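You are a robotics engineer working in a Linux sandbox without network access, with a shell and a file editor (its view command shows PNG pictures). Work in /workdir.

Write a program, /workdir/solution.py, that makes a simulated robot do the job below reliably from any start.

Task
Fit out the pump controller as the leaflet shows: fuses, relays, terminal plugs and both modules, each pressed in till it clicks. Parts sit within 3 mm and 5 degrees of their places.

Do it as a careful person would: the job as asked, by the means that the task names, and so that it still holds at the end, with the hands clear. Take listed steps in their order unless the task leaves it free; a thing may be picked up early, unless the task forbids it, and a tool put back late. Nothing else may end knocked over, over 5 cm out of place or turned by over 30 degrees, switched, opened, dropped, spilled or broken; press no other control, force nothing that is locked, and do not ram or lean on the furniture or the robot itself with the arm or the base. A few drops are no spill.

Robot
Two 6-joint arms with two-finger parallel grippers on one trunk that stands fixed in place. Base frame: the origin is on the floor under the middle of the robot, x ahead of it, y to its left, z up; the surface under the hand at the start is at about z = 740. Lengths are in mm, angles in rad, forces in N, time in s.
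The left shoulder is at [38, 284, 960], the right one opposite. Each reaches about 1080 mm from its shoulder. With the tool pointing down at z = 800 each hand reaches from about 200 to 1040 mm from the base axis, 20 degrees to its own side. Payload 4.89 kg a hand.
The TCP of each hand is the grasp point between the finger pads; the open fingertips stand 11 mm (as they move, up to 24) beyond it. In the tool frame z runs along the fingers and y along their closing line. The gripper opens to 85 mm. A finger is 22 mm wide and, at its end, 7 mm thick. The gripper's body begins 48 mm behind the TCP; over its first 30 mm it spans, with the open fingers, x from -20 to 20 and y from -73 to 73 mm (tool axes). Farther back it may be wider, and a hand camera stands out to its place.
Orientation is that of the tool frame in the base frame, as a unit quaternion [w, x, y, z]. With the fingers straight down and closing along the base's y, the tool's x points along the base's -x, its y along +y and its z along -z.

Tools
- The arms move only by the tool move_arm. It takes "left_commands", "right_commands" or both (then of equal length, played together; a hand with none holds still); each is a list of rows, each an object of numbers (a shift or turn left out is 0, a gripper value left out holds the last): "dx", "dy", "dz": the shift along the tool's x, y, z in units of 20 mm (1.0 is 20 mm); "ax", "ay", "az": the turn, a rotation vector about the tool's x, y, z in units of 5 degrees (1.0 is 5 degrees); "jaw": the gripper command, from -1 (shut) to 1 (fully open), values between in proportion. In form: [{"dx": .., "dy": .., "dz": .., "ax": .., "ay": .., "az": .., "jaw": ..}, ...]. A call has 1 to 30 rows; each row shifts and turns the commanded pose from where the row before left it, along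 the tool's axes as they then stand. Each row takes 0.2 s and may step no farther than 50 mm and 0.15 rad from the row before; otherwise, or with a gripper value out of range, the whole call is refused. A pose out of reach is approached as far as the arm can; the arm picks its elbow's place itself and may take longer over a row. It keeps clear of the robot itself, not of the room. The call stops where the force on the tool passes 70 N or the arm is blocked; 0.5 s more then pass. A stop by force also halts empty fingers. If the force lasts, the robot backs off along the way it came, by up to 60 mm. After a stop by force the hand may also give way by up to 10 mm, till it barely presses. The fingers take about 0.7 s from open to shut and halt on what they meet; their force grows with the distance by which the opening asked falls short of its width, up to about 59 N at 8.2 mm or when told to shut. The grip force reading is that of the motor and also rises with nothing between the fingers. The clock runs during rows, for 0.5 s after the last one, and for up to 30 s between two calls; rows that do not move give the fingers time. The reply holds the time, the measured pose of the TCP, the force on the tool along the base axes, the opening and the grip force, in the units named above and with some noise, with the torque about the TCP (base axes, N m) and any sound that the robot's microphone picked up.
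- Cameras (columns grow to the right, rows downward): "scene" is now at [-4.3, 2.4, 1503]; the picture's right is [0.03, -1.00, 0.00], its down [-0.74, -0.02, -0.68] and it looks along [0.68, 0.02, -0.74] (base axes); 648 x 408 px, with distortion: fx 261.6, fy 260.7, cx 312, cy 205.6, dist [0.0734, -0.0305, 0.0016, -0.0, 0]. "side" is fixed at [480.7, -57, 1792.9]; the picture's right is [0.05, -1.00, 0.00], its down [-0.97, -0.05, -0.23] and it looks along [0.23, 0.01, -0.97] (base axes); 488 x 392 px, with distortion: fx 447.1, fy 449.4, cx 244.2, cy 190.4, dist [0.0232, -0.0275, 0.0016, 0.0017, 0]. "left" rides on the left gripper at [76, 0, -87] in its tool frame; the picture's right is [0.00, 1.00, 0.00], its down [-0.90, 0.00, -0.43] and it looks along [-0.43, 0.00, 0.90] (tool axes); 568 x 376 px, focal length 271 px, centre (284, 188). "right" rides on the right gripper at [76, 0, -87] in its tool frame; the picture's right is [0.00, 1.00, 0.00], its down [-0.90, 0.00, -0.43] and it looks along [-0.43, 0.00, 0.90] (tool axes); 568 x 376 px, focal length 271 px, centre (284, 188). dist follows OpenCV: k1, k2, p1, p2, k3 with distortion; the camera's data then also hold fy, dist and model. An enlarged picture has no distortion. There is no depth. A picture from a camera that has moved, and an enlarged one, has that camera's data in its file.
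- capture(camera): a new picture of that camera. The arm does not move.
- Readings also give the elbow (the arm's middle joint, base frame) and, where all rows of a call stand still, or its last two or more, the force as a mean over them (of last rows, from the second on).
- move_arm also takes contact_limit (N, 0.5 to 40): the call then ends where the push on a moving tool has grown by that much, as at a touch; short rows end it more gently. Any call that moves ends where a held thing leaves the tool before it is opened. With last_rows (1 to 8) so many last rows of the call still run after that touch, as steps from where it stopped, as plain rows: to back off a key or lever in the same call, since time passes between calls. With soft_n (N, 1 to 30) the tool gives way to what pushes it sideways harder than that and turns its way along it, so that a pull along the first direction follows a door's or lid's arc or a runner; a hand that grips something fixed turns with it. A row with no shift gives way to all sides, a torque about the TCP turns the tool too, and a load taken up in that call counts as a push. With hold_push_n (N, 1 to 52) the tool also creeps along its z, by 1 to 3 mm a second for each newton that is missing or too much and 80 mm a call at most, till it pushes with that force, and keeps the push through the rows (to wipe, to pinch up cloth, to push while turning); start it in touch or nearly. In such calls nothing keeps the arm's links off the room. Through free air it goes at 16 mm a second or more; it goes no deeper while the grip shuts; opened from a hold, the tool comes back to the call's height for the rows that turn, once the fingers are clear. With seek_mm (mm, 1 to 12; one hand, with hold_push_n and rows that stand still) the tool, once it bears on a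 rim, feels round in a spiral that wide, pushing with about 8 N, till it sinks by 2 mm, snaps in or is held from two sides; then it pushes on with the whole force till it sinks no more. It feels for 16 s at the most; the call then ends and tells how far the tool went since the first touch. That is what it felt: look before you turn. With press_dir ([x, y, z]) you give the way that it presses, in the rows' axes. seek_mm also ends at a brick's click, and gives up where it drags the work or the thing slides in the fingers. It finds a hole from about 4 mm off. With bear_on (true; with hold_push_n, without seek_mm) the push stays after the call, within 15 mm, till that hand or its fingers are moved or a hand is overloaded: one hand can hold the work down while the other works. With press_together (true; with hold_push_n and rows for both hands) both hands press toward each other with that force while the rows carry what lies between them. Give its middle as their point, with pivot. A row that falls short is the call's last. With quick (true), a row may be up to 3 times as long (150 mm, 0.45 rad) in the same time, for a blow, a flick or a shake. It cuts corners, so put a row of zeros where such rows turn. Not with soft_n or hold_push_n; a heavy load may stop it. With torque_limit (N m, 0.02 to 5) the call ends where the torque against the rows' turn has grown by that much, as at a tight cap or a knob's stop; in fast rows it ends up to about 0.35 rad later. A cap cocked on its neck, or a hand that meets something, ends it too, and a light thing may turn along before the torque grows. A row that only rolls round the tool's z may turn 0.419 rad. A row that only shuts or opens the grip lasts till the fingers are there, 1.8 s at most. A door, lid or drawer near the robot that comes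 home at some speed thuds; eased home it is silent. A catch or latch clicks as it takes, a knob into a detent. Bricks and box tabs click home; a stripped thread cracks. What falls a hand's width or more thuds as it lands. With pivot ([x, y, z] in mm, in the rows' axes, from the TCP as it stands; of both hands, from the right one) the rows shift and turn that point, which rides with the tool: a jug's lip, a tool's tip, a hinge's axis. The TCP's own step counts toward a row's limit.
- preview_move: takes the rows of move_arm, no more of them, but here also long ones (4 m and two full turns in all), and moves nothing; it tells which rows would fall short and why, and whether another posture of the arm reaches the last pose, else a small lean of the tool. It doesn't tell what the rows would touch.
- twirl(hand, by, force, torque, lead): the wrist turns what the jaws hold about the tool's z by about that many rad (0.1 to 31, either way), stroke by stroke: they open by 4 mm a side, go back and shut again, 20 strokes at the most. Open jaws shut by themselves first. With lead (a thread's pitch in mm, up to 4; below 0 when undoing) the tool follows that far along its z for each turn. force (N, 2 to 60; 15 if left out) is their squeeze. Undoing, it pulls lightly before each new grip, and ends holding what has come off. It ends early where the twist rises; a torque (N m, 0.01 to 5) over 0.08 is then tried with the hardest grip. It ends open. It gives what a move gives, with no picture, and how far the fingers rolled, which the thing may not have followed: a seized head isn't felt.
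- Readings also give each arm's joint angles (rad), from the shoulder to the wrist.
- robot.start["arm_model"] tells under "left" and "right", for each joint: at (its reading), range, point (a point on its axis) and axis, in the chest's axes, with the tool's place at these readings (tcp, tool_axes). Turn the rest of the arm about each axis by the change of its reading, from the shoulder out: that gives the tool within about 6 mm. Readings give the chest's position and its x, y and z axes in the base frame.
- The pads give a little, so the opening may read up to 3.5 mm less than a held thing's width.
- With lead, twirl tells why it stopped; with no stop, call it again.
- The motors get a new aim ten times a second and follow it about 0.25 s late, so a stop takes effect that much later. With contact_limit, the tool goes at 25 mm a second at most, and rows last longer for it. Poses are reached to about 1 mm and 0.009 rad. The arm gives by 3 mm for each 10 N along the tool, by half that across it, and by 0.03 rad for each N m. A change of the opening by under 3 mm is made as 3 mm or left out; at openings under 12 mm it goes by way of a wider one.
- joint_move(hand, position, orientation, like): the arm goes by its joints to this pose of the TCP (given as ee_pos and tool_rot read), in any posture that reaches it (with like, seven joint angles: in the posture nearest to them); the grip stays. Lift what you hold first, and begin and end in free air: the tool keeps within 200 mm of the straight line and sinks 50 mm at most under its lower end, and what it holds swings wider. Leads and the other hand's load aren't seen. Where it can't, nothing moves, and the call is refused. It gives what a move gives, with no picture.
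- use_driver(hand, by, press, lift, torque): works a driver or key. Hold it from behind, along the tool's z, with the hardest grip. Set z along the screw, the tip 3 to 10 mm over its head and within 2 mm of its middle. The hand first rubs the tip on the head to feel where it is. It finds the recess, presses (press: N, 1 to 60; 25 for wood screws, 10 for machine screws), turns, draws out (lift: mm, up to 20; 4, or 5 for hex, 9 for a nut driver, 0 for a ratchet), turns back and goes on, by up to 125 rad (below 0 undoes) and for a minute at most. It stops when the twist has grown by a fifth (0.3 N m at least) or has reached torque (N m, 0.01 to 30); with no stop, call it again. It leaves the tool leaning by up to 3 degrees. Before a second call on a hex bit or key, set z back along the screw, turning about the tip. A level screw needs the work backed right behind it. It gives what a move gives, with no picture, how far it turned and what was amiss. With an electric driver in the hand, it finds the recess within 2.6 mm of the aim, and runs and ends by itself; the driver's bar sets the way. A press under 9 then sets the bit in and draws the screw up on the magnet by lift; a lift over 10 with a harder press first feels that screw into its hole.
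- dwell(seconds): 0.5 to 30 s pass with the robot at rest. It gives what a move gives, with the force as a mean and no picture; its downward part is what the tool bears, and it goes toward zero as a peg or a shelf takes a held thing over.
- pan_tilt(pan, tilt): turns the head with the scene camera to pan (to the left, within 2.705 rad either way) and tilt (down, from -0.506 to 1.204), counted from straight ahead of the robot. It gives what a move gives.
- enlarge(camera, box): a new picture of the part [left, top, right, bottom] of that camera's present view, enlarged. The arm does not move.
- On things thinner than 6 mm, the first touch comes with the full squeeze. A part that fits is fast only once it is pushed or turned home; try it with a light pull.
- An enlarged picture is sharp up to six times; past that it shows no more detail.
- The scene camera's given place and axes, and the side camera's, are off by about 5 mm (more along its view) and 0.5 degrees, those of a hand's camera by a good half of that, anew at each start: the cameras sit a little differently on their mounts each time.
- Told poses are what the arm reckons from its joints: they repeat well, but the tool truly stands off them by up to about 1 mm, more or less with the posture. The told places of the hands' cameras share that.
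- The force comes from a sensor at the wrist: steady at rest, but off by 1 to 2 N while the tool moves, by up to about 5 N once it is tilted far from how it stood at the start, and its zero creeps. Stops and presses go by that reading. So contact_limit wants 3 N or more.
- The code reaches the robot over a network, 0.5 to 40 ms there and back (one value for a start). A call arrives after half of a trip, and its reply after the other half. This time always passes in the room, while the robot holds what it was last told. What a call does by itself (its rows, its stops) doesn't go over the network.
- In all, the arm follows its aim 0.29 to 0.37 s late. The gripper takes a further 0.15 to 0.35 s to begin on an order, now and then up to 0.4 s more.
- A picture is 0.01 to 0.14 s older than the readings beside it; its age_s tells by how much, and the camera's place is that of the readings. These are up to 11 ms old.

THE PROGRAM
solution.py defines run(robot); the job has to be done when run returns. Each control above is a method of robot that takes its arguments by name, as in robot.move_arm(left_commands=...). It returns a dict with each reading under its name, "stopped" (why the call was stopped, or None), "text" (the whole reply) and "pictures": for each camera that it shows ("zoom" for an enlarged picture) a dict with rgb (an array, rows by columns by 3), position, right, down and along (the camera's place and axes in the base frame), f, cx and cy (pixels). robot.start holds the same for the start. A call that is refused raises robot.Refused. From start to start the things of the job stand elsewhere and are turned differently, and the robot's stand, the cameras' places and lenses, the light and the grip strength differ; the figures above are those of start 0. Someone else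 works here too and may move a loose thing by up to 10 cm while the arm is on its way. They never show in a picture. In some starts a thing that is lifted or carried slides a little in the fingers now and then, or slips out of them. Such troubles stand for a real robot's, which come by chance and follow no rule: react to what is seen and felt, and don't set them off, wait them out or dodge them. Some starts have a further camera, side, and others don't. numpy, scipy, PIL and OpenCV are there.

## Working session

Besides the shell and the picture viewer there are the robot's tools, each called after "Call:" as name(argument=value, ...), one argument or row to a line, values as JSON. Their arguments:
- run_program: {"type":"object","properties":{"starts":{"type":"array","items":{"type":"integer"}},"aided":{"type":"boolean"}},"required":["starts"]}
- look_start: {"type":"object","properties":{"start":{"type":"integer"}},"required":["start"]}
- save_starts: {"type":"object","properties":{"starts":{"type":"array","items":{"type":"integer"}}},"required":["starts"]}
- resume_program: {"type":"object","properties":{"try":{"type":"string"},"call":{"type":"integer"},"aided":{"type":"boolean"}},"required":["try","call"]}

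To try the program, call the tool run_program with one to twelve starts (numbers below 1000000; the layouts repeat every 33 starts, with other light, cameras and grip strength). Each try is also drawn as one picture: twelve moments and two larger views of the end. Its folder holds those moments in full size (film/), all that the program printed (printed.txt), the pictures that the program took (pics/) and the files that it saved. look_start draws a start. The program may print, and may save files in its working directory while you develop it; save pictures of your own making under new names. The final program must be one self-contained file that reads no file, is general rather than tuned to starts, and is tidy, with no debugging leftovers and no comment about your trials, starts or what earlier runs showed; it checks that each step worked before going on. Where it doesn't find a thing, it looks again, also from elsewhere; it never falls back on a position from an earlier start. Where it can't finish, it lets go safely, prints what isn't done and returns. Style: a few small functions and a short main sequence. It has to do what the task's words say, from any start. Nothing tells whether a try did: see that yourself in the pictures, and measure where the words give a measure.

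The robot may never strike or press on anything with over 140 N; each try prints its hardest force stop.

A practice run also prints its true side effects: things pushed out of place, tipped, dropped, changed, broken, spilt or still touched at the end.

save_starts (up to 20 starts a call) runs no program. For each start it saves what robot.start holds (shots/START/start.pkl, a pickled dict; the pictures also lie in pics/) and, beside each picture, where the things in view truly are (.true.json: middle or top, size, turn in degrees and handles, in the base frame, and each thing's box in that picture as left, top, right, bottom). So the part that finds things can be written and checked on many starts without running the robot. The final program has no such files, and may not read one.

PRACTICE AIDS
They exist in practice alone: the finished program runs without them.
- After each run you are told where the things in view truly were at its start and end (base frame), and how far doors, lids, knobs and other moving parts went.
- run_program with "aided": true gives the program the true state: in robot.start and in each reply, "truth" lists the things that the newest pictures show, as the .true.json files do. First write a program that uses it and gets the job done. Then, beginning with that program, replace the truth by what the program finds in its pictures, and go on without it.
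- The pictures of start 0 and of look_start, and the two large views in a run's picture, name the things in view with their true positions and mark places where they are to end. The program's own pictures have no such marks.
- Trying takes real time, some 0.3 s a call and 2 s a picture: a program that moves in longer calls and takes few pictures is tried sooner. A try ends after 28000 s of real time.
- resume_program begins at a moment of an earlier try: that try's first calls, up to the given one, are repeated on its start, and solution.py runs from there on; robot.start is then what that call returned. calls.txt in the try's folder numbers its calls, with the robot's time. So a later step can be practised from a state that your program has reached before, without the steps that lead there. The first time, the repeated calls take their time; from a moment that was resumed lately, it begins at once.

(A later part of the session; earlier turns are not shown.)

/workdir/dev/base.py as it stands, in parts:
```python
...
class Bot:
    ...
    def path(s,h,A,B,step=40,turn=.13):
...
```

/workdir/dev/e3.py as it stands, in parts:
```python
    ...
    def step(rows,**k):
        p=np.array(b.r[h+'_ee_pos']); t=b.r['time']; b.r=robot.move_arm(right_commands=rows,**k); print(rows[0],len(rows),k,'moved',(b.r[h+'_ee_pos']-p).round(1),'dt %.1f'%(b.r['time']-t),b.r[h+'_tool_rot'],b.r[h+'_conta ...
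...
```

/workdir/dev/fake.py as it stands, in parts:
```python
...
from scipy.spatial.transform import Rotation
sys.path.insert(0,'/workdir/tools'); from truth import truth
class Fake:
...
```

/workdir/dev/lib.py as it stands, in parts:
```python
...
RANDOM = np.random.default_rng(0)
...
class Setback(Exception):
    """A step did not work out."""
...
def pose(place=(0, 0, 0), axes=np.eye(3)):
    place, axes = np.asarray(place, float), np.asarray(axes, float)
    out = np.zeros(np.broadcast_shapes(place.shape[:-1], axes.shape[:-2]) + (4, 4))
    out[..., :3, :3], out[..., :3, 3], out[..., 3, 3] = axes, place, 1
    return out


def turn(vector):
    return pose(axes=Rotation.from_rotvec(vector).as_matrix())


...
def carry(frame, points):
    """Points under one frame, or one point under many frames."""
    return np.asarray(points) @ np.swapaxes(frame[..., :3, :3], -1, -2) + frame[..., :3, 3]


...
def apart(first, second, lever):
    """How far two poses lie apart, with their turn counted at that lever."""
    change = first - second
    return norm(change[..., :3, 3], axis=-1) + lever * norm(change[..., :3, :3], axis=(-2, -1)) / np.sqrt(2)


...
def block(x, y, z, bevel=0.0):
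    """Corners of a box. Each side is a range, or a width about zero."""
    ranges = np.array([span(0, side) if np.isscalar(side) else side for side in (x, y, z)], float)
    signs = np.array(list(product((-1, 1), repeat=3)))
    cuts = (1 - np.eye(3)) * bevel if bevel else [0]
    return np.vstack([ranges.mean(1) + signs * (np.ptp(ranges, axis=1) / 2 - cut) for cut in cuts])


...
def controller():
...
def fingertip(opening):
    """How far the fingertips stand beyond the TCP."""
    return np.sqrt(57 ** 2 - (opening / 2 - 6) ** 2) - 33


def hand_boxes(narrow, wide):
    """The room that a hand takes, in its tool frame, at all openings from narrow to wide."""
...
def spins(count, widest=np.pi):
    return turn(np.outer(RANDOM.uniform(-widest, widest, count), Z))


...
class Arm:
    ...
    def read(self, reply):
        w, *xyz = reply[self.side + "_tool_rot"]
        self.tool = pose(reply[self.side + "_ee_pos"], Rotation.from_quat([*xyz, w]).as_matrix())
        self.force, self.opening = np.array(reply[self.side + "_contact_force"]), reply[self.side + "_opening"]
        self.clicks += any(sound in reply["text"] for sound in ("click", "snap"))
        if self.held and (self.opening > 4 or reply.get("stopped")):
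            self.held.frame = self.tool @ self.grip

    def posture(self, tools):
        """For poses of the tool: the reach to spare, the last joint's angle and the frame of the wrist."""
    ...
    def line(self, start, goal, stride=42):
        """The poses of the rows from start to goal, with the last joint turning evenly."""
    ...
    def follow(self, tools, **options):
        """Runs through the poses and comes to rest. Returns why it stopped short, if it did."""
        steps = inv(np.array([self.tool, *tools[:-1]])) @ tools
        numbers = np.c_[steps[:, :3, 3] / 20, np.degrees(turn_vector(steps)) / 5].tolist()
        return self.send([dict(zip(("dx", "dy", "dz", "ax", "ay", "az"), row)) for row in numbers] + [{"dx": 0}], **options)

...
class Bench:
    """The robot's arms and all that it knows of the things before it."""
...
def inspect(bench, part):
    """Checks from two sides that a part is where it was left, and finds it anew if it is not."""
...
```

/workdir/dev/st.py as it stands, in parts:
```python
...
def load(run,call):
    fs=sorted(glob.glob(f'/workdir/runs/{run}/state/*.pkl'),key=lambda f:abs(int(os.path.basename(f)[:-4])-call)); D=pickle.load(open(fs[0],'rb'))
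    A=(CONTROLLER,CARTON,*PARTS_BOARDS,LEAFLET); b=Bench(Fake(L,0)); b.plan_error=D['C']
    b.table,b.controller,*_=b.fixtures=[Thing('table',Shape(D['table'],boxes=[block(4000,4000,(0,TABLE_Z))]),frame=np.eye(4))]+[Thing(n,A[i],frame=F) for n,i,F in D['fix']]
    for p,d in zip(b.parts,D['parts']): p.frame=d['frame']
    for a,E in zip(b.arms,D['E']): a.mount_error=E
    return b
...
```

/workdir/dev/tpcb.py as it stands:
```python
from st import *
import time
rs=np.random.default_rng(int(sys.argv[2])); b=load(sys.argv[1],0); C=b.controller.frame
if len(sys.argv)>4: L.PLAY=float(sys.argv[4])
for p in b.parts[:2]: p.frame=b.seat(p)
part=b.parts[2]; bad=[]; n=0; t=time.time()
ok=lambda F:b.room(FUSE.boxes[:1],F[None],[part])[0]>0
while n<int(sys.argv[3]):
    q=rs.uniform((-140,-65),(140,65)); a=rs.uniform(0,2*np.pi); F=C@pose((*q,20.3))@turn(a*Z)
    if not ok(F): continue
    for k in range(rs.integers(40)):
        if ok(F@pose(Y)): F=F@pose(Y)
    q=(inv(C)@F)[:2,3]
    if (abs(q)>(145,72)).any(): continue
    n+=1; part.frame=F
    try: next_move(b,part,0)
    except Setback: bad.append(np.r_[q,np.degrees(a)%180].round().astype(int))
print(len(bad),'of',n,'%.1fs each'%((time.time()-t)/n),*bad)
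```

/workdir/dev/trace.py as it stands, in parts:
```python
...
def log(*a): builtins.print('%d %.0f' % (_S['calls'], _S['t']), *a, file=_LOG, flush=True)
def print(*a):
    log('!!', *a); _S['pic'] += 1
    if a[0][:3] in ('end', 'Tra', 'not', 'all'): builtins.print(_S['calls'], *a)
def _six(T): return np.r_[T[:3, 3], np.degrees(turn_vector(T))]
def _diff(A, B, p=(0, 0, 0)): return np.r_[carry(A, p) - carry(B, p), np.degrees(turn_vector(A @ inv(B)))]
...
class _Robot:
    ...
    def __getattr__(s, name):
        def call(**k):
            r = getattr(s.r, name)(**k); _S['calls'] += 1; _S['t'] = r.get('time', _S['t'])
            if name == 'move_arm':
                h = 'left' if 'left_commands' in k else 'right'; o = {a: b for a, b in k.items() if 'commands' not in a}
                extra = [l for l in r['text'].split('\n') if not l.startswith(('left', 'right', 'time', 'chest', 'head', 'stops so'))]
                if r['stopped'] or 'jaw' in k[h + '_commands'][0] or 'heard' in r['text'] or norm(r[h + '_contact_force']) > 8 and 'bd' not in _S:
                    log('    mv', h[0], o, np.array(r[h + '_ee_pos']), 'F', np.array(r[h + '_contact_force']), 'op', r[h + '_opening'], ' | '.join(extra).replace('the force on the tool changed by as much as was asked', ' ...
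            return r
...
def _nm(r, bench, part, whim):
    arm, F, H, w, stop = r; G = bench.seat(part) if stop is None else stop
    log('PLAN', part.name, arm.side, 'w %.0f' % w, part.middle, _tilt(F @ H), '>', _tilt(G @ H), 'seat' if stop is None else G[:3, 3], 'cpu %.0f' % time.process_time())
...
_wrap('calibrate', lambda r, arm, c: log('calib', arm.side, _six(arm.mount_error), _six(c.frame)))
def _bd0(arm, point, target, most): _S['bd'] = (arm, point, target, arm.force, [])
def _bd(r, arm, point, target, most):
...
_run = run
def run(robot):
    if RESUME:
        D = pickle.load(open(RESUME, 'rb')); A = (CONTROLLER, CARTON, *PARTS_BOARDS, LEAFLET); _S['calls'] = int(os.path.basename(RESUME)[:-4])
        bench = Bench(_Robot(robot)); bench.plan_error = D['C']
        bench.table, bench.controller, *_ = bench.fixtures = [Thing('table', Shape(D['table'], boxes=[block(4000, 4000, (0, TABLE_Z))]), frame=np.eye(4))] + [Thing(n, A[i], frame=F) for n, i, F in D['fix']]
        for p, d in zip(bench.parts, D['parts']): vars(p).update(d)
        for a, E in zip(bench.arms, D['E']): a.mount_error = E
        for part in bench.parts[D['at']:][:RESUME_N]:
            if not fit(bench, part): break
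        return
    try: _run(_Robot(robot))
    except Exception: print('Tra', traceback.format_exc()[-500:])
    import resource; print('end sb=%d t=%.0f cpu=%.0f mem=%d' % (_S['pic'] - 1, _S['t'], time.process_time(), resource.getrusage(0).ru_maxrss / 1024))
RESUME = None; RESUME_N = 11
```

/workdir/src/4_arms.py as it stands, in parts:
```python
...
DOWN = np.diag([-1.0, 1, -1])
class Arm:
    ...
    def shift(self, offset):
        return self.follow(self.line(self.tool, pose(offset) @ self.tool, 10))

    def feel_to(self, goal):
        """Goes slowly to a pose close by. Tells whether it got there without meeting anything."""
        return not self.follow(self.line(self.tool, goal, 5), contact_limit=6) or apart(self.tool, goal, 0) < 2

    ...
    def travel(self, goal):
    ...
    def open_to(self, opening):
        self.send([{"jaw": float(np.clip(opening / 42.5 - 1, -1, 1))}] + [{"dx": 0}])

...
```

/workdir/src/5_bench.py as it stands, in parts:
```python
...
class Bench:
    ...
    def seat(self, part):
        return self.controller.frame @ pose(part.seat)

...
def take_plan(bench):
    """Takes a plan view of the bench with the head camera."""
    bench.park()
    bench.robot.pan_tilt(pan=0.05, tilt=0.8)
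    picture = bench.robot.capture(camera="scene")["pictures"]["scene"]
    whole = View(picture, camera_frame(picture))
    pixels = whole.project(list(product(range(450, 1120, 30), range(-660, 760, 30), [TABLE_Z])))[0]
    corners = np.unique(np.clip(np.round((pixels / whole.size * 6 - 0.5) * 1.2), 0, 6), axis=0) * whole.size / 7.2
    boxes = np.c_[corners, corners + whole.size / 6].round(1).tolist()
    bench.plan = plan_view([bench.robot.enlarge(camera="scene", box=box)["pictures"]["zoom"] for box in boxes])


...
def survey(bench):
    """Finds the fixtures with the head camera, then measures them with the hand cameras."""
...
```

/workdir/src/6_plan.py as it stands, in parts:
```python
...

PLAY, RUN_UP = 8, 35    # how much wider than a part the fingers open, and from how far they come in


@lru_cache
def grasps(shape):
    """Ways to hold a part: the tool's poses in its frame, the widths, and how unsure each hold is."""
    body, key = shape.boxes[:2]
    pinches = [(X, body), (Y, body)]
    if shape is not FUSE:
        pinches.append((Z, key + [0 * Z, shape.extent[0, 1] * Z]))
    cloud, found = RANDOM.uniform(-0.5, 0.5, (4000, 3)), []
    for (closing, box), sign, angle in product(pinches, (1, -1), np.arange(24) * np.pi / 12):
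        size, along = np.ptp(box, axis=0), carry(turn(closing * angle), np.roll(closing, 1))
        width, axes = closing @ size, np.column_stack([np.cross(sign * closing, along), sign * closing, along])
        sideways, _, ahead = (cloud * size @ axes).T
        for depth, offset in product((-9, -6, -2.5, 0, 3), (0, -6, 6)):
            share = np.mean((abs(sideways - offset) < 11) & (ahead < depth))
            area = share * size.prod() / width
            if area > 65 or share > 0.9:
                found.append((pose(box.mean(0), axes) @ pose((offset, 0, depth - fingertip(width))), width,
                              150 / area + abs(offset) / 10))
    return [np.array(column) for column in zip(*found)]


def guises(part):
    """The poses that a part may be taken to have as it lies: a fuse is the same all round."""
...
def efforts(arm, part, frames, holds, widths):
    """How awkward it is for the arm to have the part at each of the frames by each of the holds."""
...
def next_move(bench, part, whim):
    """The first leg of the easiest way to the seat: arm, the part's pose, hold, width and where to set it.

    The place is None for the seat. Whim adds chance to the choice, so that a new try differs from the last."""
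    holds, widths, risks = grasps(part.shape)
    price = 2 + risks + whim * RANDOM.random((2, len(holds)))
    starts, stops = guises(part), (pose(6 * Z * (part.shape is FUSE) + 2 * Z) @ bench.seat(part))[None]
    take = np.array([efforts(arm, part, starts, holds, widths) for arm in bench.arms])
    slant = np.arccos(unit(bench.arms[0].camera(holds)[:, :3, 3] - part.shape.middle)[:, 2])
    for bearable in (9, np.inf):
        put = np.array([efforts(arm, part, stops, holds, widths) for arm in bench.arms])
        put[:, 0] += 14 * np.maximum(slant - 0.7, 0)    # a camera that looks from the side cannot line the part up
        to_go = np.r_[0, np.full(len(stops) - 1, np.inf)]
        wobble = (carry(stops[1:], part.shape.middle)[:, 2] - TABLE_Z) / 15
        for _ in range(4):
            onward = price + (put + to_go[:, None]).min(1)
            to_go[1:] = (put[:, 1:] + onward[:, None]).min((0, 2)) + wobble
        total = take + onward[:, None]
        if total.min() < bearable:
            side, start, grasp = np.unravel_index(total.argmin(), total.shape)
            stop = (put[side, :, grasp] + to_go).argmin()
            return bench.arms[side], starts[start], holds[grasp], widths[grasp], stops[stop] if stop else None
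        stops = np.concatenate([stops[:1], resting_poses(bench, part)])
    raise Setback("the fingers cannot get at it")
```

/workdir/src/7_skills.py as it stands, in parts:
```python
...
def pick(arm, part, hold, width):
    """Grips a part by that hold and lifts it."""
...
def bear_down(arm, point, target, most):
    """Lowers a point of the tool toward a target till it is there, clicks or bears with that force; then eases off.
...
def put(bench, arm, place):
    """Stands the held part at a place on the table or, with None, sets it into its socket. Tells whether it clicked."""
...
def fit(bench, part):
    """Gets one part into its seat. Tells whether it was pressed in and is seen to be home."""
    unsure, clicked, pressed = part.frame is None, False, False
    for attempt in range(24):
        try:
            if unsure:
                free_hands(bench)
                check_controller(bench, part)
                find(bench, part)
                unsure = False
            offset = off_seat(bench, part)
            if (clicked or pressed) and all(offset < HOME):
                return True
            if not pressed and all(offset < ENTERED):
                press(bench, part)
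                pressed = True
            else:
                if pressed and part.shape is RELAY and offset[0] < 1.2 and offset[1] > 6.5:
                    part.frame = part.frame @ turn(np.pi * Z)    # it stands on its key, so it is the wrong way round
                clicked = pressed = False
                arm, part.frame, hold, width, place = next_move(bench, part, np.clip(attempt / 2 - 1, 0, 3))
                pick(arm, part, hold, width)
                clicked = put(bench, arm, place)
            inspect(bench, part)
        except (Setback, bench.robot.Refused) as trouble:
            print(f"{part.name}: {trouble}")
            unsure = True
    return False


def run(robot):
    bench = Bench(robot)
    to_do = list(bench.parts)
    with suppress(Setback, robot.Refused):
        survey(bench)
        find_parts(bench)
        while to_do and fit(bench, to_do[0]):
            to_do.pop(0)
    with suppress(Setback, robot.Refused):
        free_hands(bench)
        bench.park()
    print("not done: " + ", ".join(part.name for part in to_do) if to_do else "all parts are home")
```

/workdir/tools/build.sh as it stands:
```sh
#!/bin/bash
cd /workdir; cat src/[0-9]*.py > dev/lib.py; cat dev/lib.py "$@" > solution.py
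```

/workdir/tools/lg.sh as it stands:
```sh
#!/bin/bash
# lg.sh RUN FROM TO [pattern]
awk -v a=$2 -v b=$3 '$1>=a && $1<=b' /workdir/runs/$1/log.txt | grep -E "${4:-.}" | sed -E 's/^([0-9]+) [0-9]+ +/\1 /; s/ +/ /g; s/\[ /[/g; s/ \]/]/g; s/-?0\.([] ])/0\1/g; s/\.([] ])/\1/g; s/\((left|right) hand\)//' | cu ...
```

```bash
cd /workdir && cat > /tmp/e.py <<'EOF'
import sys; sys.path.insert(0,'/workdir/tools'); from sub import *
p='/workdir/src/6_plan.py'
sub(p,'''    raise Setback("the fingers cannot get at it")
''','''

def ways_out(bench, part):
    """Ways to slide a part by its top: the fingertips' poses, the slides, and how hard it is to grip after each."""
    frame, body = guises(part)[0], part.shape.boxes[:1]
    slides = RANDOM.normal(size=(40, 3)) * np.ptp(body[0], axis=0) / 2 @ frame[:3, :3].T * (X + Y)
    room = np.min([bench.room(body, pose(share * slides) @ frame, [part]) for share in (0.25, 0.5, 0.75, 1)], axis=0)
    effort = np.min([efforts(arm, part, pose(slides) @ frame, *grasps(part.shape)[:2]) for arm in bench.arms], axis=(0, 2))
    corners = carry(frame, np.vstack([block(*box.T) for box in part.shape.boxes]))
    top, picks = corners[corners[:, 2] > corners[:, 2].max() - 2].mean(0), np.arange(600) % len(slides)
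    tops = pose(top + RANDOM.uniform(-5, 5, (len(picks), 3)) * (X + Y)) @ spins(len(picks))
    return tops, slides[picks], (np.minimum(effort, 6) / 2 - np.minimum(room, 0))[picks]
''','''    """The first leg of the easiest way to the seat: arm, the part's pose, hold, width and where to set it.
''','''    """The first leg of the easiest way to the seat, if any: arm, the part's pose, hold, width and where to set it.
''')
p='/workdir/src/7_skills.py'
fun(p,'press','''
def finger(bench, part, tops, slides, costs, force):
    """Bears on a part with shut fingers at the handiest of the tops, and slides them. Returns how far off they ended."""
    tip, hand = fingertip(0) * Z, hand_boxes(0, 0)
    tools = tops @ pose(tip, DOWN)
    stages = [pose(offset) @ tools for offset in (28 * Z, 0 * Z, slides / 2, slides)]
    ease = [np.min([arm.room(stage, hand, part) for stage in stages], axis=0, initial=3)
            - costs - apart(tools, arm.tool, 100) / 300 for arm in bench.arms]
    side, way = np.unravel_index(np.argmax(ease), np.shape(ease))
    arm = bench.arms[side]
    arm.open_to(0)
    arm.travel(stages[0][way])
    arm.feel_to(pose(12 * Z) @ tools[way])
    bear_down(arm, tip, tops[way, :3, 3] - 4 * Z, force)
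    arm.feel_to(pose(slides[way]) @ arm.tool, 12)
    offset = carry(arm.tool, tip) - tops[way, :3, 3]
    arm.shift(30 * Z)
    return offset


def press(bench, part):
    """Presses on a part that sits in its socket, till it clicks or plainly goes no farther."""
    tops = bench.seat(part) @ pose(part.shape.extent[0, 1] * Z) @ turn(np.outer(np.arange(4), Z * np.pi / 2))
    part.frame = pose(finger(bench, part, tops, np.zeros((4, 3)), np.array((0, 2, 0, 2)), 56) * Z) @ bench.seat(part)


def bring_on(bench, part, whim):
    """Takes a part one move nearer to its seat, or slides it to where it can be gripped. Tells whether it clicked in."""
    move = next_move(bench, part, whim)
    if move is None:
        part.frame = pose(finger(bench, part, *ways_out(bench, part), 3) * (X + Y)) @ part.frame
        return False
    arm, part.frame, hold, width, place = move
    pick(arm, part, hold, width)
    return put(bench, arm, place)
''')
sub(p,'''                arm, part.frame, hold, width, place = next_move(bench, part, np.clip(attempt / 2 - 1, 0, 3))
                pick(arm, part, hold, width)
                clicked = put(bench, arm, place)
''','''                clicked = bring_on(bench, part, np.clip(attempt / 2 - 1, 0, 3))
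''','''        survey(bench)
''','''        persist(survey, bench)
''','''def run(robot):''','''def persist(step, bench):
    """Gives a step three tries."""
    for _ in range(2):
        with suppress(Setback):
            return step(bench)
    return step(bench)


def run(robot):''')
sub('/workdir/src/4_arms.py','def feel_to(self, goal):','def feel_to(self, goal, limit=6):','contact_limit=6','contact_limit=limit')
sub('/workdir/src/5_bench.py','pan=0.05, tilt=0.8','pan=RANDOM.uniform(0, 0.1), tilt=0.8')
p='/workdir/dev/trace.py'
sub(p,'''    arm, F, H, w, stop = r; G''','''    if r is None: return log('PLAN', part.name, 'left w 0', part.middle, '0 > 0 DRAG')
    arm, F, H, w, stop = r; G''',
'''    log('!!', *a); _S['pic'] += 1
''','''    log('!!', *a); _S['pic'] += 1
    if _S['pic'] == 14: raise RuntimeError('too many setbacks')
''','''r.get('time', _S['t'])
''','''r.get('time', _S['t'])
            if _S['t'] > 2700: raise RuntimeError('too long')
''', '''_S['bd'] = (arm, point, target, arm.force, [])''', '''_S['bd'] = (arm, point, target + 4 * Z, arm.force, [])''')
EOF
python3 /tmp/e.py; tools/build.sh dev/trace.py; ls runs/018_start6/state | sort -n | tr '\n' ' '; cat tools/ins.py
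cat >> dev/tpcb.py <<'EOF'
EOF
sed -i 's/    try: next_move(b,part,0)/    if next_move(b,part,0) is None:/; s/    except Setback: bad.append(\(.*\))$/        bad.append(\1); t1=time.time(); T,S,K=ways_out(b,part); tools=T@pose(fingertip(0)*Z,DOWN); arm=b.arm_for(part.middle); R=np.min([arm.room(pose(o)@tools,hand_boxes(0,0),part) for o in (28*Z,0*Z,S\/2,S)],axis=0,initial=3); k=np.argmax(R-K); print(bad[-1],S[k]@F[:3,:3],"room %.1f cost %.1f %.1fs"%(R[k],K[k],time.time()-t1))/' dev/tpcb.py; cd dev; python3 tpcb.py 018_start4 1 40
```

```text
192.pkl 223.pkl 247.pkl 403.pkl 444.pkl 453.pkl 462.pkl 471.pkl 480.pkl 489.pkl 498.pkl 507.pkl 516.pkl 525.pkl 534.pkl 544.pkl 553.pkl 562.pkl 571.pkl 580.pkl 589.pkl 598.pkl 607.pkl 616.pkl 625.pkl 634.pkl import sys,re,glob
pat=sys.argv[2] if len(sys.argv)>2 else '.'
def sq(s): return re.sub(r'\.(?=[\] ])','',re.sub(r'\s+',' ',s).replace('[ ','[').replace(' ]',']')).strip()
for f in sorted(glob.glob('/workdir/runs/%s/log.txt'%sys.argv[1])):
    out=[];cur=None
    for l in open(f):
        n=l.split()[0]; t=sq(l.split(None,2)[2]) if len(l.split())>2 else ''
        if t.startswith('PLAN'):
            m=re.match(r'PLAN (\w+).*?(left|right) w (\d+) \[.*?\] (\S+) > (\S+) (seat)?',t); cur=['%s:%s %s %s w%s %s>%s%s'%(f.split('start')[1].split('/')[0],n,m[1][:5],m[2][0],m[3],m[4],m[5],'' if m[6] else ' STAGE')]; out.append(cur)
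        elif cur is None: continue
        elif t.startswith('bear'):
            m=re.match(r'bear (\d+) (\S+) lat (\[.*?\]) (.*) end (\[.*?\])',t); z=m[4].split(); cur.append('B%s%s %s %s..%s'%(m[1],'*' if m[2]!='-' else '',m[3] if m[1]!='56' else '',z[0],z[max(len(z)-2,0)]))
        elif t.startswith('inspect'): cur.append('I'+t.split()[1][1:]+t.split('off ')[1])
        elif 'MOVED' in t and t.startswith('grip'): cur.append('MV')
        elif t.startswith('!!') and ':' in t: cur.append('!'+t.split(':',1)[1][:22])
    for c in out:
        s=' '.join(c)
        if re.search(pat,s): print(s[:190])
[ 92  25 103] [14.43 -9.65  0.  ] room 1.1 cost 0.6 0.6s
[-76 -23  26] [-19.52  -1.98   0.  ] room 2.1 cost 2.0 0.5s
[73 26 46] [-32.67   5.15   0.  ] room 3.0 cost 0.3 0.7s
[-48 -31  28] [-3.8   2.31 -0.  ] room 3.0 cost 3.0 0.5s
[ 81  27 150] [-1.83 -9.19  0.  ] room 3.0 cost 0.4 0.6s
[-28 -34 123] [13.08 -6.69 -0.  ] room 1.8 cost 1.0 0.7s
[ 61 -29  48] [ 6.38 11.08  0.  ] room 3.0 cost 0.3 0.8s
[ 84  23 124] [-0.39 -3.76  0.  ] room 3.0 cost 3.0 0.6s
[-93 -29  18] [-22.87   7.54  -0.  ] room 3.0 cost 0.3 0.5s
[-117  -31   27] [12.38 -7.5   0.  ] room 3.0 cost 3.0 0.5s
[104 -59  65] [46.02 -0.82  0.  ] room 3.0 cost 0.1 0.7s
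[-98  13  20] [11.14 -4.14  0.  ] room 3.0 cost 3.0 0.5s
[ 71 -25 130] [32.47  4.91  0.  ] room 3.0 cost 0.3 0.7s
[-103  -21  160] [22.68  3.59 -0.  ] room 1.7 cost 3.0 0.6s
[-78  11  11] [-21.28  -2.39  -0.  ] room 0.4 cost 3.0 0.6s
[-12  12 113] [-5.7  -4.62  0.  ] room 2.0 cost 3.9 0.7s
[ 64 -44  47] [26.23  0.38  0.  ] room 3.0 cost 0.4 0.8s
[121 -20 104] [14.19 -5.26 -0.  ] room 3.0 cost 0.3 0.7s
18 of 40 0.7s each [ 92  25 103] [-76 -23  26] [73 26 46] [-48 -31  28] [ 81  27 150] [-28 -34 123] [ 61 -29  48] [ 84  23 124] [-93 -29  18] [-117  -31   27] [104 -59  65] [-98  13  20] [ 71 -25 130] [-103  -21  160] [-78  11  11] [-12  12 113] [ 64 -44  47] [121 -20 104]
```

```bash
cd /workdir && sed -i 's/(0, -6, 6))/(0, -6, 6, -13, 13))/' src/6_plan.py && sed -i 's/RANDOM.normal(size=(40, 3))/RANDOM.normal(size=(100, 3))/; s/np.arange(600) % len/np.arange(1500) % len/' src/6_plan.py && cat > tools/res.sh <<'EOF'
#!/bin/bash
# res.sh RUN CALL N : build solution for resuming
cd /workdir; echo "RESUME='/workdir/runs/$1/state/$2.pkl'; RESUME_N=${3:-1}" > /tmp/r.py; tools/build.sh dev/trace.py /tmp/r.py
EOF
chmod +x tools/res.sh; tools/res.sh 018_start6 444 2
```

```text
(no output)
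```

Call:
resume_program(
  try="018_start6",
  call=444,
)

```text
start 6: the program crashed; ended at 715 s after 0 calls; force stops 0; side effects: none; picture: runs/023_start6/film.png
truly, at the start (base frame, mm): pump controller middle [840.0, 50.0, 762.0], turned -90.0 degrees; pump relay middle [716.0, 422.0, 751.0], turned -106.0 degrees; pump fuse middle [726.0, 169.0, 745.0], turned 47.0 degrees; pump relay middle [989.0, 92.0, 751.0], turned -131.0 degrees; pump fuse middle [773.0, 254.0, 745.0], turned -12.0 degrees; pump relay middle [972.0, 260.0, 751.0], turned 152.0 degrees; pump fuse middle [900.0, 267.0, 752.0], turned 74.0 degrees; terminal plug middle [964.0, -274.0, 748.0], turned 164.0 degrees; terminal plug middle [767.0, -207.0, 758.0], turned -99.0 degrees; terminal plug middle [937.0, -346.0, 748.0], turned -130.0 degrees; network module middle [661.0, -320.0, 755.0], turned -162.0 degrees; display module middle [652.0, -232.0, 759.0], turned -109.0 degrees; parts board middle [868.0, 359.0, 751.0], turned -91.0 degrees; parts board middle [776.0, -266.0, 751.0], turned -90.0 degrees
truly, at the end (base frame, mm): pump controller middle [838.0, 31.0, 762.0], turned -90.0 degrees; pump relay middle [716.0, 422.0, 751.0], turned -106.0 degrees; pump fuse middle [806.0, 98.0, 760.0], turned -118.0 degrees; pump relay middle [989.0, 92.0, 751.0], turned -131.0 degrees; pump fuse middle [773.0, 254.0, 745.0], turned -12.0 degrees; pump relay middle [972.0, 260.0, 751.0], turned 152.0 degrees; pump fuse middle [835.0, 151.0, 767.0], turned -90.0 degrees; terminal plug middle [964.0, -274.0, 748.0], turned 164.0 degrees; terminal plug middle [767.0, -207.0, 758.0], turned -99.0 degrees; terminal plug middle [937.0, -346.0, 748.0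], turned -130.0 degrees; network module middle [661.0, -320.0, 755.0], turned -162.0 degrees; display module middle [633.0, -184.0, 759.0], turned -111.0 degrees; parts board middle [868.0, 359.0, 751.0], turned -91.0 degrees; leaflet middle [1138.0, 178.0, 873.0], turned -92.0 degrees; parts board middle [776.0, -266.0, 751.0], turned -90.0 degrees
Traceback (most recent call last):
  File "solution.py", line 1456, in run
    bench = Bench(_Robot(robot)); bench.plan_error = D['C']
  File "solution.py", line 802, in __init__
    self.robot, self.arms = robot, [Arm(robot, side, self) for side in ("left", "right")]
                                    ~~~^^^^^^^^^^^^^^^^^^^
  File "solution.py", line 643, in __init__
    self.lens = robot.start["pictures"][side]
                ~~~~~~~~~~~~~~~~~~~~~~~^^^^^^
KeyError: 'left'
```

```bash
cd /workdir; tools/lg.sh 023_start6 0 9999 . 200 | grep -v ' mv '
```

```text
(no output)
```

```bash
cd /workdir && cat > /tmp/e.py <<'EOF'
import sys; sys.path.insert(0,'/workdir/tools'); from sub import *
p='/workdir/dev/trace.py'
sub(p,'''        bench = Bench(_Robot(robot)); bench''','''        import json; R = _Robot(robot); d0 = os.path.dirname(os.path.dirname(RESUME))
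        R.start = pickle.load(open(d0 + '/start.pkl' if os.path.exists(d0 + '/start.pkl') else '/workdir/shots/%s/start.pkl' % d0.split('start')[1], 'rb')); pickle.dump(R.start, open('start.pkl', 'wb'))
        bench = Bench(R); now = R.dwell(seconds=0.5)
        for a in bench.arms: a.read(now)
        bench''','''    try: _run(_Robot(robot))''','''    pickle.dump(dict(robot.start), open('start.pkl', 'wb'))
    try: _run(_Robot(robot))''')
EOF
python3 /tmp/e.py; tools/res.sh 018_start6 444 2
```

```text
(no output)
```

Call:
resume_program(
  try="018_start6",
  call=444,
)

```text
start 6: the program ran to its end; ended at 1069 s after 239 calls; force stops 0; side effects: none; picture: runs/024_start6/film.png
truly, at the start (base frame, mm): pump controller middle [840.0, 50.0, 762.0], turned -90.0 degrees; pump relay middle [716.0, 422.0, 751.0], turned -106.0 degrees; pump fuse middle [726.0, 169.0, 745.0], turned 47.0 degrees; pump relay middle [989.0, 92.0, 751.0], turned -131.0 degrees; pump fuse middle [773.0, 254.0, 745.0], turned -12.0 degrees; pump relay middle [972.0, 260.0, 751.0], turned 152.0 degrees; pump fuse middle [900.0, 267.0, 752.0], turned 74.0 degrees; terminal plug middle [964.0, -274.0, 748.0], turned 164.0 degrees; terminal plug middle [767.0, -207.0, 758.0], turned -99.0 degrees; terminal plug middle [937.0, -346.0, 748.0], turned -130.0 degrees; network module middle [661.0, -320.0, 755.0], turned -162.0 degrees; display module middle [652.0, -232.0, 759.0], turned -109.0 degrees; parts board middle [868.0, 359.0, 751.0], turned -91.0 degrees; parts board middle [776.0, -266.0, 751.0], turned -90.0 degrees
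truly, at the end (base frame, mm): pump controller middle [838.0, 31.0, 762.0], turned -90.0 degrees; pump relay middle [716.0, 422.0, 751.0], turned -106.0 degrees; pump fuse middle [834.0, 96.0, 767.0], turned -90.0 degrees; pump relay middle [989.0, 92.0, 751.0], turned -131.0 degrees; pump fuse middle [834.0, 41.0, 767.0], turned -90.0 degrees; pump relay middle [972.0, 260.0, 751.0], turned 152.0 degrees; pump fuse middle [835.0, 151.0, 767.0], turned -90.0 degrees; terminal plug middle [964.0, -274.0, 748.0], turned 164.0 degrees; terminal plug middle [767.0, -207.0, 758.0], turned -99.0 degrees; terminal plug middle [937.0, -346.0, 748.0], turned -130.0 degrees; network module middle [661.0, -320.0, 755.0], turned -162.0 degrees; display module middle [633.0, -184.0, 759.0], turned -111.0 degrees; parts board middle [868.0, 359.0, 751.0], turned -91.0 degrees; parts board middle [776.0, -266.0, 751.0], turned -90.0 degrees; leaflet middle [1138.0, 178.0, 873.0], turned -92.0 degrees
```

```bash
cd /workdir; tools/lg.sh 024_start6 0 9999 . 200 | grep -v ' mv '
```

```text
445 PLAN fuse left w 0 [806.4 98 760.4] 0 > 0 DRAG
459 bear 3 - lat [0.2 0.4] -0.8/4 end [0.2 0.5] Flat [0.2 -0.6] [-0.1 -1] cop
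465 FIND fuse
468 find_part 1 0.72 [807.6 94 760.7] up [0 -0.4 -0.9]
472 find_part 3 0.74 [807.4 93.9 760.8] up [0 0.4 -0.9]
472 inspect 0.81 [0.6 13.9 0.4 60.5 -31.9 -165.6] off [28 6.3 26.4]
472 PLAN fuse left w 0 [807.4 93.9 760.8] 0 > 0 DRAG
485 bear 3 - lat [-0.2 0.2] -1.2/4 end [-0.2 0.2] Flat [-0.1 -0.1] [-0.1 -0.6] cop
491 inspect 0.79 [-1.4 10 -0.8 -3.6 -6.6 -0.1] off [28.8 7.1 26.5]
491 PLAN fuse left w 0 [806.9 91.5 760] 0 > 0 DRAG
504 bear 3 - lat [0.3 -0.1] -0.2/4 end [0.4 0] Flat [0.2 0.5] [0 0.2] cop
510 FIND fuse
513 find_part 1 0.72 [806.8 90.4 760.4] up [0 -0.8 -0.6]
517 find_part 3 0.69 [807 90.2 760.2] up [0 0.3 -1]
517 inspect 0.79 [-1.7 7.7 0.2 8.9 16.6 0.2] off [28.9 6.9 26.2]
517 PLAN fuse left w 0 [807 90.2 760.2] 0 > 0 DRAG
529 bear 3 - lat [0.1 -0.1] -0.4/4 end [0.2 0] Flat [0.3 0.3] [0.2 -0.3] cop
535 inspect 0.79 [-0.8 6.8 -0.1 0 0.4 0.1] off [28.8 7 26.1]
535 PLAN fuse left w 0 [807.3 89.5 760.1] 0 > 0 DRAG
549 bear 3 - lat [0.1 0.3] -0.4/2 -0.4/6 end [0.1 0.2] Flat [0.3 -0.7] [0.2 -0.6] cop
555 inspect 0.79 [-0.5 6.2 -0.3 -1.8 -3.8 0.1] off [30.1 7.3 26.1]
555 PLAN fuse left w 0 [807.4 84.7 759.8] 0 > 0 DRAG
569 bear 3 - lat [0.4 -0.1] -0.2/2 -0.2/6 -0.2/2 end [0.3 0] Flat [-0.7 -0.6] [-0.3 -0.1] cop
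575 FIND fuse
578 find_part 1 0.78 [806.9 81.5 760.4] up [0 -0.7 -0.7]
582 find_part 3 0.75 [806.7 82 759.8] up [0 0.1 -1]
582 inspect 0.82 [3.2 16.1 0 6.8 13.6 -0.1] off [31.8 7.3 26.1]
582 PLAN fuse left w 38 [806.7 82 759.8] 0 > 0 seat cpu 28
586 glance 0.82 [-0.3 -0.6 -0.2] 0.82 [-0.1 -0.6 -0.6 0.2 0 0] 
597 grip 0.79 [-0.1 -0.4 -0.1] 0.79 [-0.3 -0.3 0.3 0 0.9 0] 
599 grip 0.83 [0 0 0] 0.83 [0.1 0 0 0 0 0] 
600 seat 0.81 [-1.2 0.5 -0.1 -0.1 0.1 -0.1] 
603 bear 2 - lat [0.7 0] -4.2/0 end [0.6 -0.2] Flat [-0.1 0.2] [-0.1 0.3] cop
610 seat 0.76 [-0.3 -0.5 -0.4 0 -0.4 0.2] 
610 inspect 0.83 [-0.2 -0.2 -3.8 0 -11.8 0.3] off [0.3 6 0.2]
610 PRESS fuse home tcp z 795.9
628 bear 56 CLICK lat [-0.2 0.2] 4.8/4 4.6/6 4.4/9 3.9/10 3.2/12 3.1/14 2.5/15 2.5/19 -0.6/16 -0.5/6 end [-0.3 0.2] Flat [-0.8 -0.8] [-0.2 -0.3] cop [-2.5 -5.8] [-6.9 -5]
635 seat 0.75 [-0.3 0 -0.1 0.1 -0.5 -0.1] 
635 inspect 0.78 [-0.3 -0.2 0.7 -0.2 2.1 -0.7] off [0.3 0.2 0.6]
635 FIT fuse True [0.3 0 0.2 -2.1 -0.2 -0.6]
635 PLAN fuse left w 38 [773.7 254.3 745.5] 0 > 0 seat cpu 31
638 glance 0.73 [-0.4 -0.8 -0.2] 0.73 [-0.6 -0.9 0.2 2.3 0 1.2] 
646 grip 0.78 [0.1 -0.4 0.1] 0.79 [-0.6 -0.4 1.2 0 -15.4 0] 
648 grip 0.81 [0 0 0] 0.83 [-0.6 0 0.9 0 -6.5 0] 
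649 seat 0.78 [1 0.2 0.3 -0.1 -0.1 -0.1] 
652 bear 2 - lat [-0.5 0] -5.0/0 end [-0.6 0.3] Flat [0.5 -0.4] [0.5 -0.2] cop
659 seat 0.75 [-0.6 -0.2 0 0 -0.4 0.1] 
659 inspect 0.82 [-0.7 -0.3 -2.8 0.1 -1.9 -0.1] off [0.5 6.1 0.1]
659 PRESS fuse home tcp z 795.9
676 bear 56 CLICK lat [-0.4 -0.2] 5.0/4 4.6/5 4.2/8 4.1/9 2.9/11 2.9/12 2.8/14 -0.5/12 -0.4/4 end [-0.5 0.2] Flat [0.3 -0.1] [1.7 0.7] cop [4 -1.1] [2.8 2.6]
683 seat 0.75 [0.1 -0.2 -0.3 0.1 -0.4 -0.1] 
683 inspect 0.80 [0.2 0.4 0.8 0.1 0 -0.4] off [0.5 0.4 0.3]
683 FIT fuse True [-0.5 0 0.4 0 0.1 -0.3]
```

```bash
cd /workdir && cat > /tmp/x.py <<'EOF'
RESUME='/workdir/runs/018_start6/state/444.pkl'; RESUME_N=1
def fit(bench, part):
    arm=bench.arms[0]; tip=fingertip(0)*Z
    for mode,sgn in (('steps',1),('hold4',-1),('hold10',1),('hold2',-1)):
        F=guises(part)[0]; ax=F[:3,0]*np.sign(F[1,0])
        top=pose(part.middle+5*Z,bench.controller.frame[:3,:3]); tool=top@pose(tip,DOWN)
        if arm.posture(tool)[0]<5: tool=tool@turn(np.pi*Z)
        arm.open_to(0); arm.travel(pose(28*Z)@tool); arm.feel_to(pose(6*Z)@tool); bear_down(arm,tip,top[:3,3]-4*Z,3); t0=arm.tool
        if mode=='steps':
            for i in range(5): arm.shift(ax*2*sgn); log('  step',arm.tool[:3,3]-t0[:3,3],arm.force)
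        else:
            log('  hold',arm.follow(arm.line(arm.tool,pose(ax*10*sgn)@arm.tool,2),hold_push_n=float(mode[4:])),arm.tool[:3,3]-t0[:3,3],arm.force)
        arm.shift(30*Z); was=part.middle; inspect(bench,part); log('RESULT',mode,(part.middle-was)@ax*sgn)
    return False
EOF
tools/build.sh dev/trace.py /tmp/x.py
```

```text
(no output)
```

Call:
resume_program(
  try="018_start6",
  call=444,
)

```text
start 6: the program ran to its end; ended at 810 s after 65 calls; force stops 0; side effects: none; picture: runs/025_start6/film.png
truly, at the start (base frame, mm): pump controller middle [840.0, 50.0, 762.0], turned -90.0 degrees; pump relay middle [716.0, 422.0, 751.0], turned -106.0 degrees; pump fuse middle [726.0, 169.0, 745.0], turned 47.0 degrees; pump relay middle [989.0, 92.0, 751.0], turned -131.0 degrees; pump fuse middle [773.0, 254.0, 745.0], turned -12.0 degrees; pump relay middle [972.0, 260.0, 751.0], turned 152.0 degrees; pump fuse middle [900.0, 267.0, 752.0], turned 74.0 degrees; terminal plug middle [964.0, -274.0, 748.0], turned 164.0 degrees; terminal plug middle [767.0, -207.0, 758.0], turned -99.0 degrees; terminal plug middle [937.0, -346.0, 748.0], turned -130.0 degrees; network module middle [661.0, -320.0, 755.0], turned -162.0 degrees; display module middle [652.0, -232.0, 759.0], turned -109.0 degrees; parts board middle [868.0, 359.0, 751.0], turned -91.0 degrees; parts board middle [776.0, -266.0, 751.0], turned -90.0 degrees
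truly, at the end (base frame, mm): pump controller middle [838.0, 31.0, 762.0], turned -90.0 degrees; pump fuse middle [807.0, 98.0, 760.0], turned -118.0 degrees; pump relay middle [989.0, 92.0, 751.0], turned -131.0 degrees; pump relay middle [972.0, 260.0, 751.0], turned 152.0 degrees; pump fuse middle [835.0, 151.0, 767.0], turned -90.0 degrees; terminal plug middle [964.0, -274.0, 748.0], turned 164.0 degrees; terminal plug middle [767.0, -207.0, 758.0], turned -99.0 degrees; terminal plug middle [937.0, -346.0, 748.0], turned -130.0 degrees; network module middle [661.0, -320.0, 755.0], turned -162.0 degrees; display module middle [633.0, -184.0, 759.0], turned -111.0 degrees; parts board middle [868.0, 359.0, 751.0], turned -91.0 degrees; parts board middle [776.0, -266.0, 751.0], turned -90.0 degrees; leaflet middle [1138.0, 178.0, 873.0], turned -92.0 degrees
```

```bash
cd /workdir; tools/lg.sh $(ls runs | tail -1) 0 9999 'step|hold|RESULT' 200
```

```text
455 step [0.7 0.2 -0.2] [-1.2 -1.9 5]
456 step [2.2 2.5 0.1] [-1.3 -2.1 4.9]
457 step [2.6 4.3 -0.1] [-1.4 -2.8 5.4]
458 step [3.1 5.7 -0.1] [-1.3 -2.4 5.3]
459 step [4.2 8.3 0.1] [-1.5 -2.7 5.3]
464 RESULT steps 2.4545623688361498
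474 hold None [-4.4 -9 0.1] [0.6 1.4 4.2]
479 RESULT hold4 3.788165780911329
489 mv l {'hold_push_n': 10.0} [809.9 103.7 788.3] F [-3.3 -3 10.4] op 0.0 
489 hold None [4.3 6.9 0] [-3.3 -3 10.4]
494 RESULT hold10 2.616496945997889
504 hold None [-5 -8.9 0.1] [-0.1 -0.2 2.2]
509 RESULT hold2 1.5492696800387455
```

```bash
cd /workdir && cat > /tmp/e.py <<'EOF'
import sys; sys.path.insert(0,'/workdir/tools'); from sub import *
p='/workdir/src/6_plan.py'
sub(p,'''from how far they come in
''','''from how far they come in
DRAG = 0.35             # the share of a fingertip's stroke on its top that a part follows
''','np.ptp(body[0], axis=0) / 2 @','np.ptp(body[0], axis=0) / 4 @',
'''    tops = pose(top + RANDOM''','''    tops = pose(top - slides[picks] + RANDOM''','return tops, slides[picks], (','return tops, slides[picks] / DRAG, (',"the fingertips' poses, the slides,","the fingertips' poses, their strokes,")
sub('/workdir/src/7_skills.py',"3) * (X + Y)) @ part.frame","3) * DRAG * (X + Y)) @ part.frame")
EOF
python3 /tmp/e.py; tools/build.sh dev/trace.py; cd dev; python3 tpcb.py 018_start4 1 6
```

```text
[ 92  25 103] [41.1  -2.59 -0.  ] room -0.3 cost 0.4 1.9s
1 of 6 0.8s each [ 92  25 103]
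```

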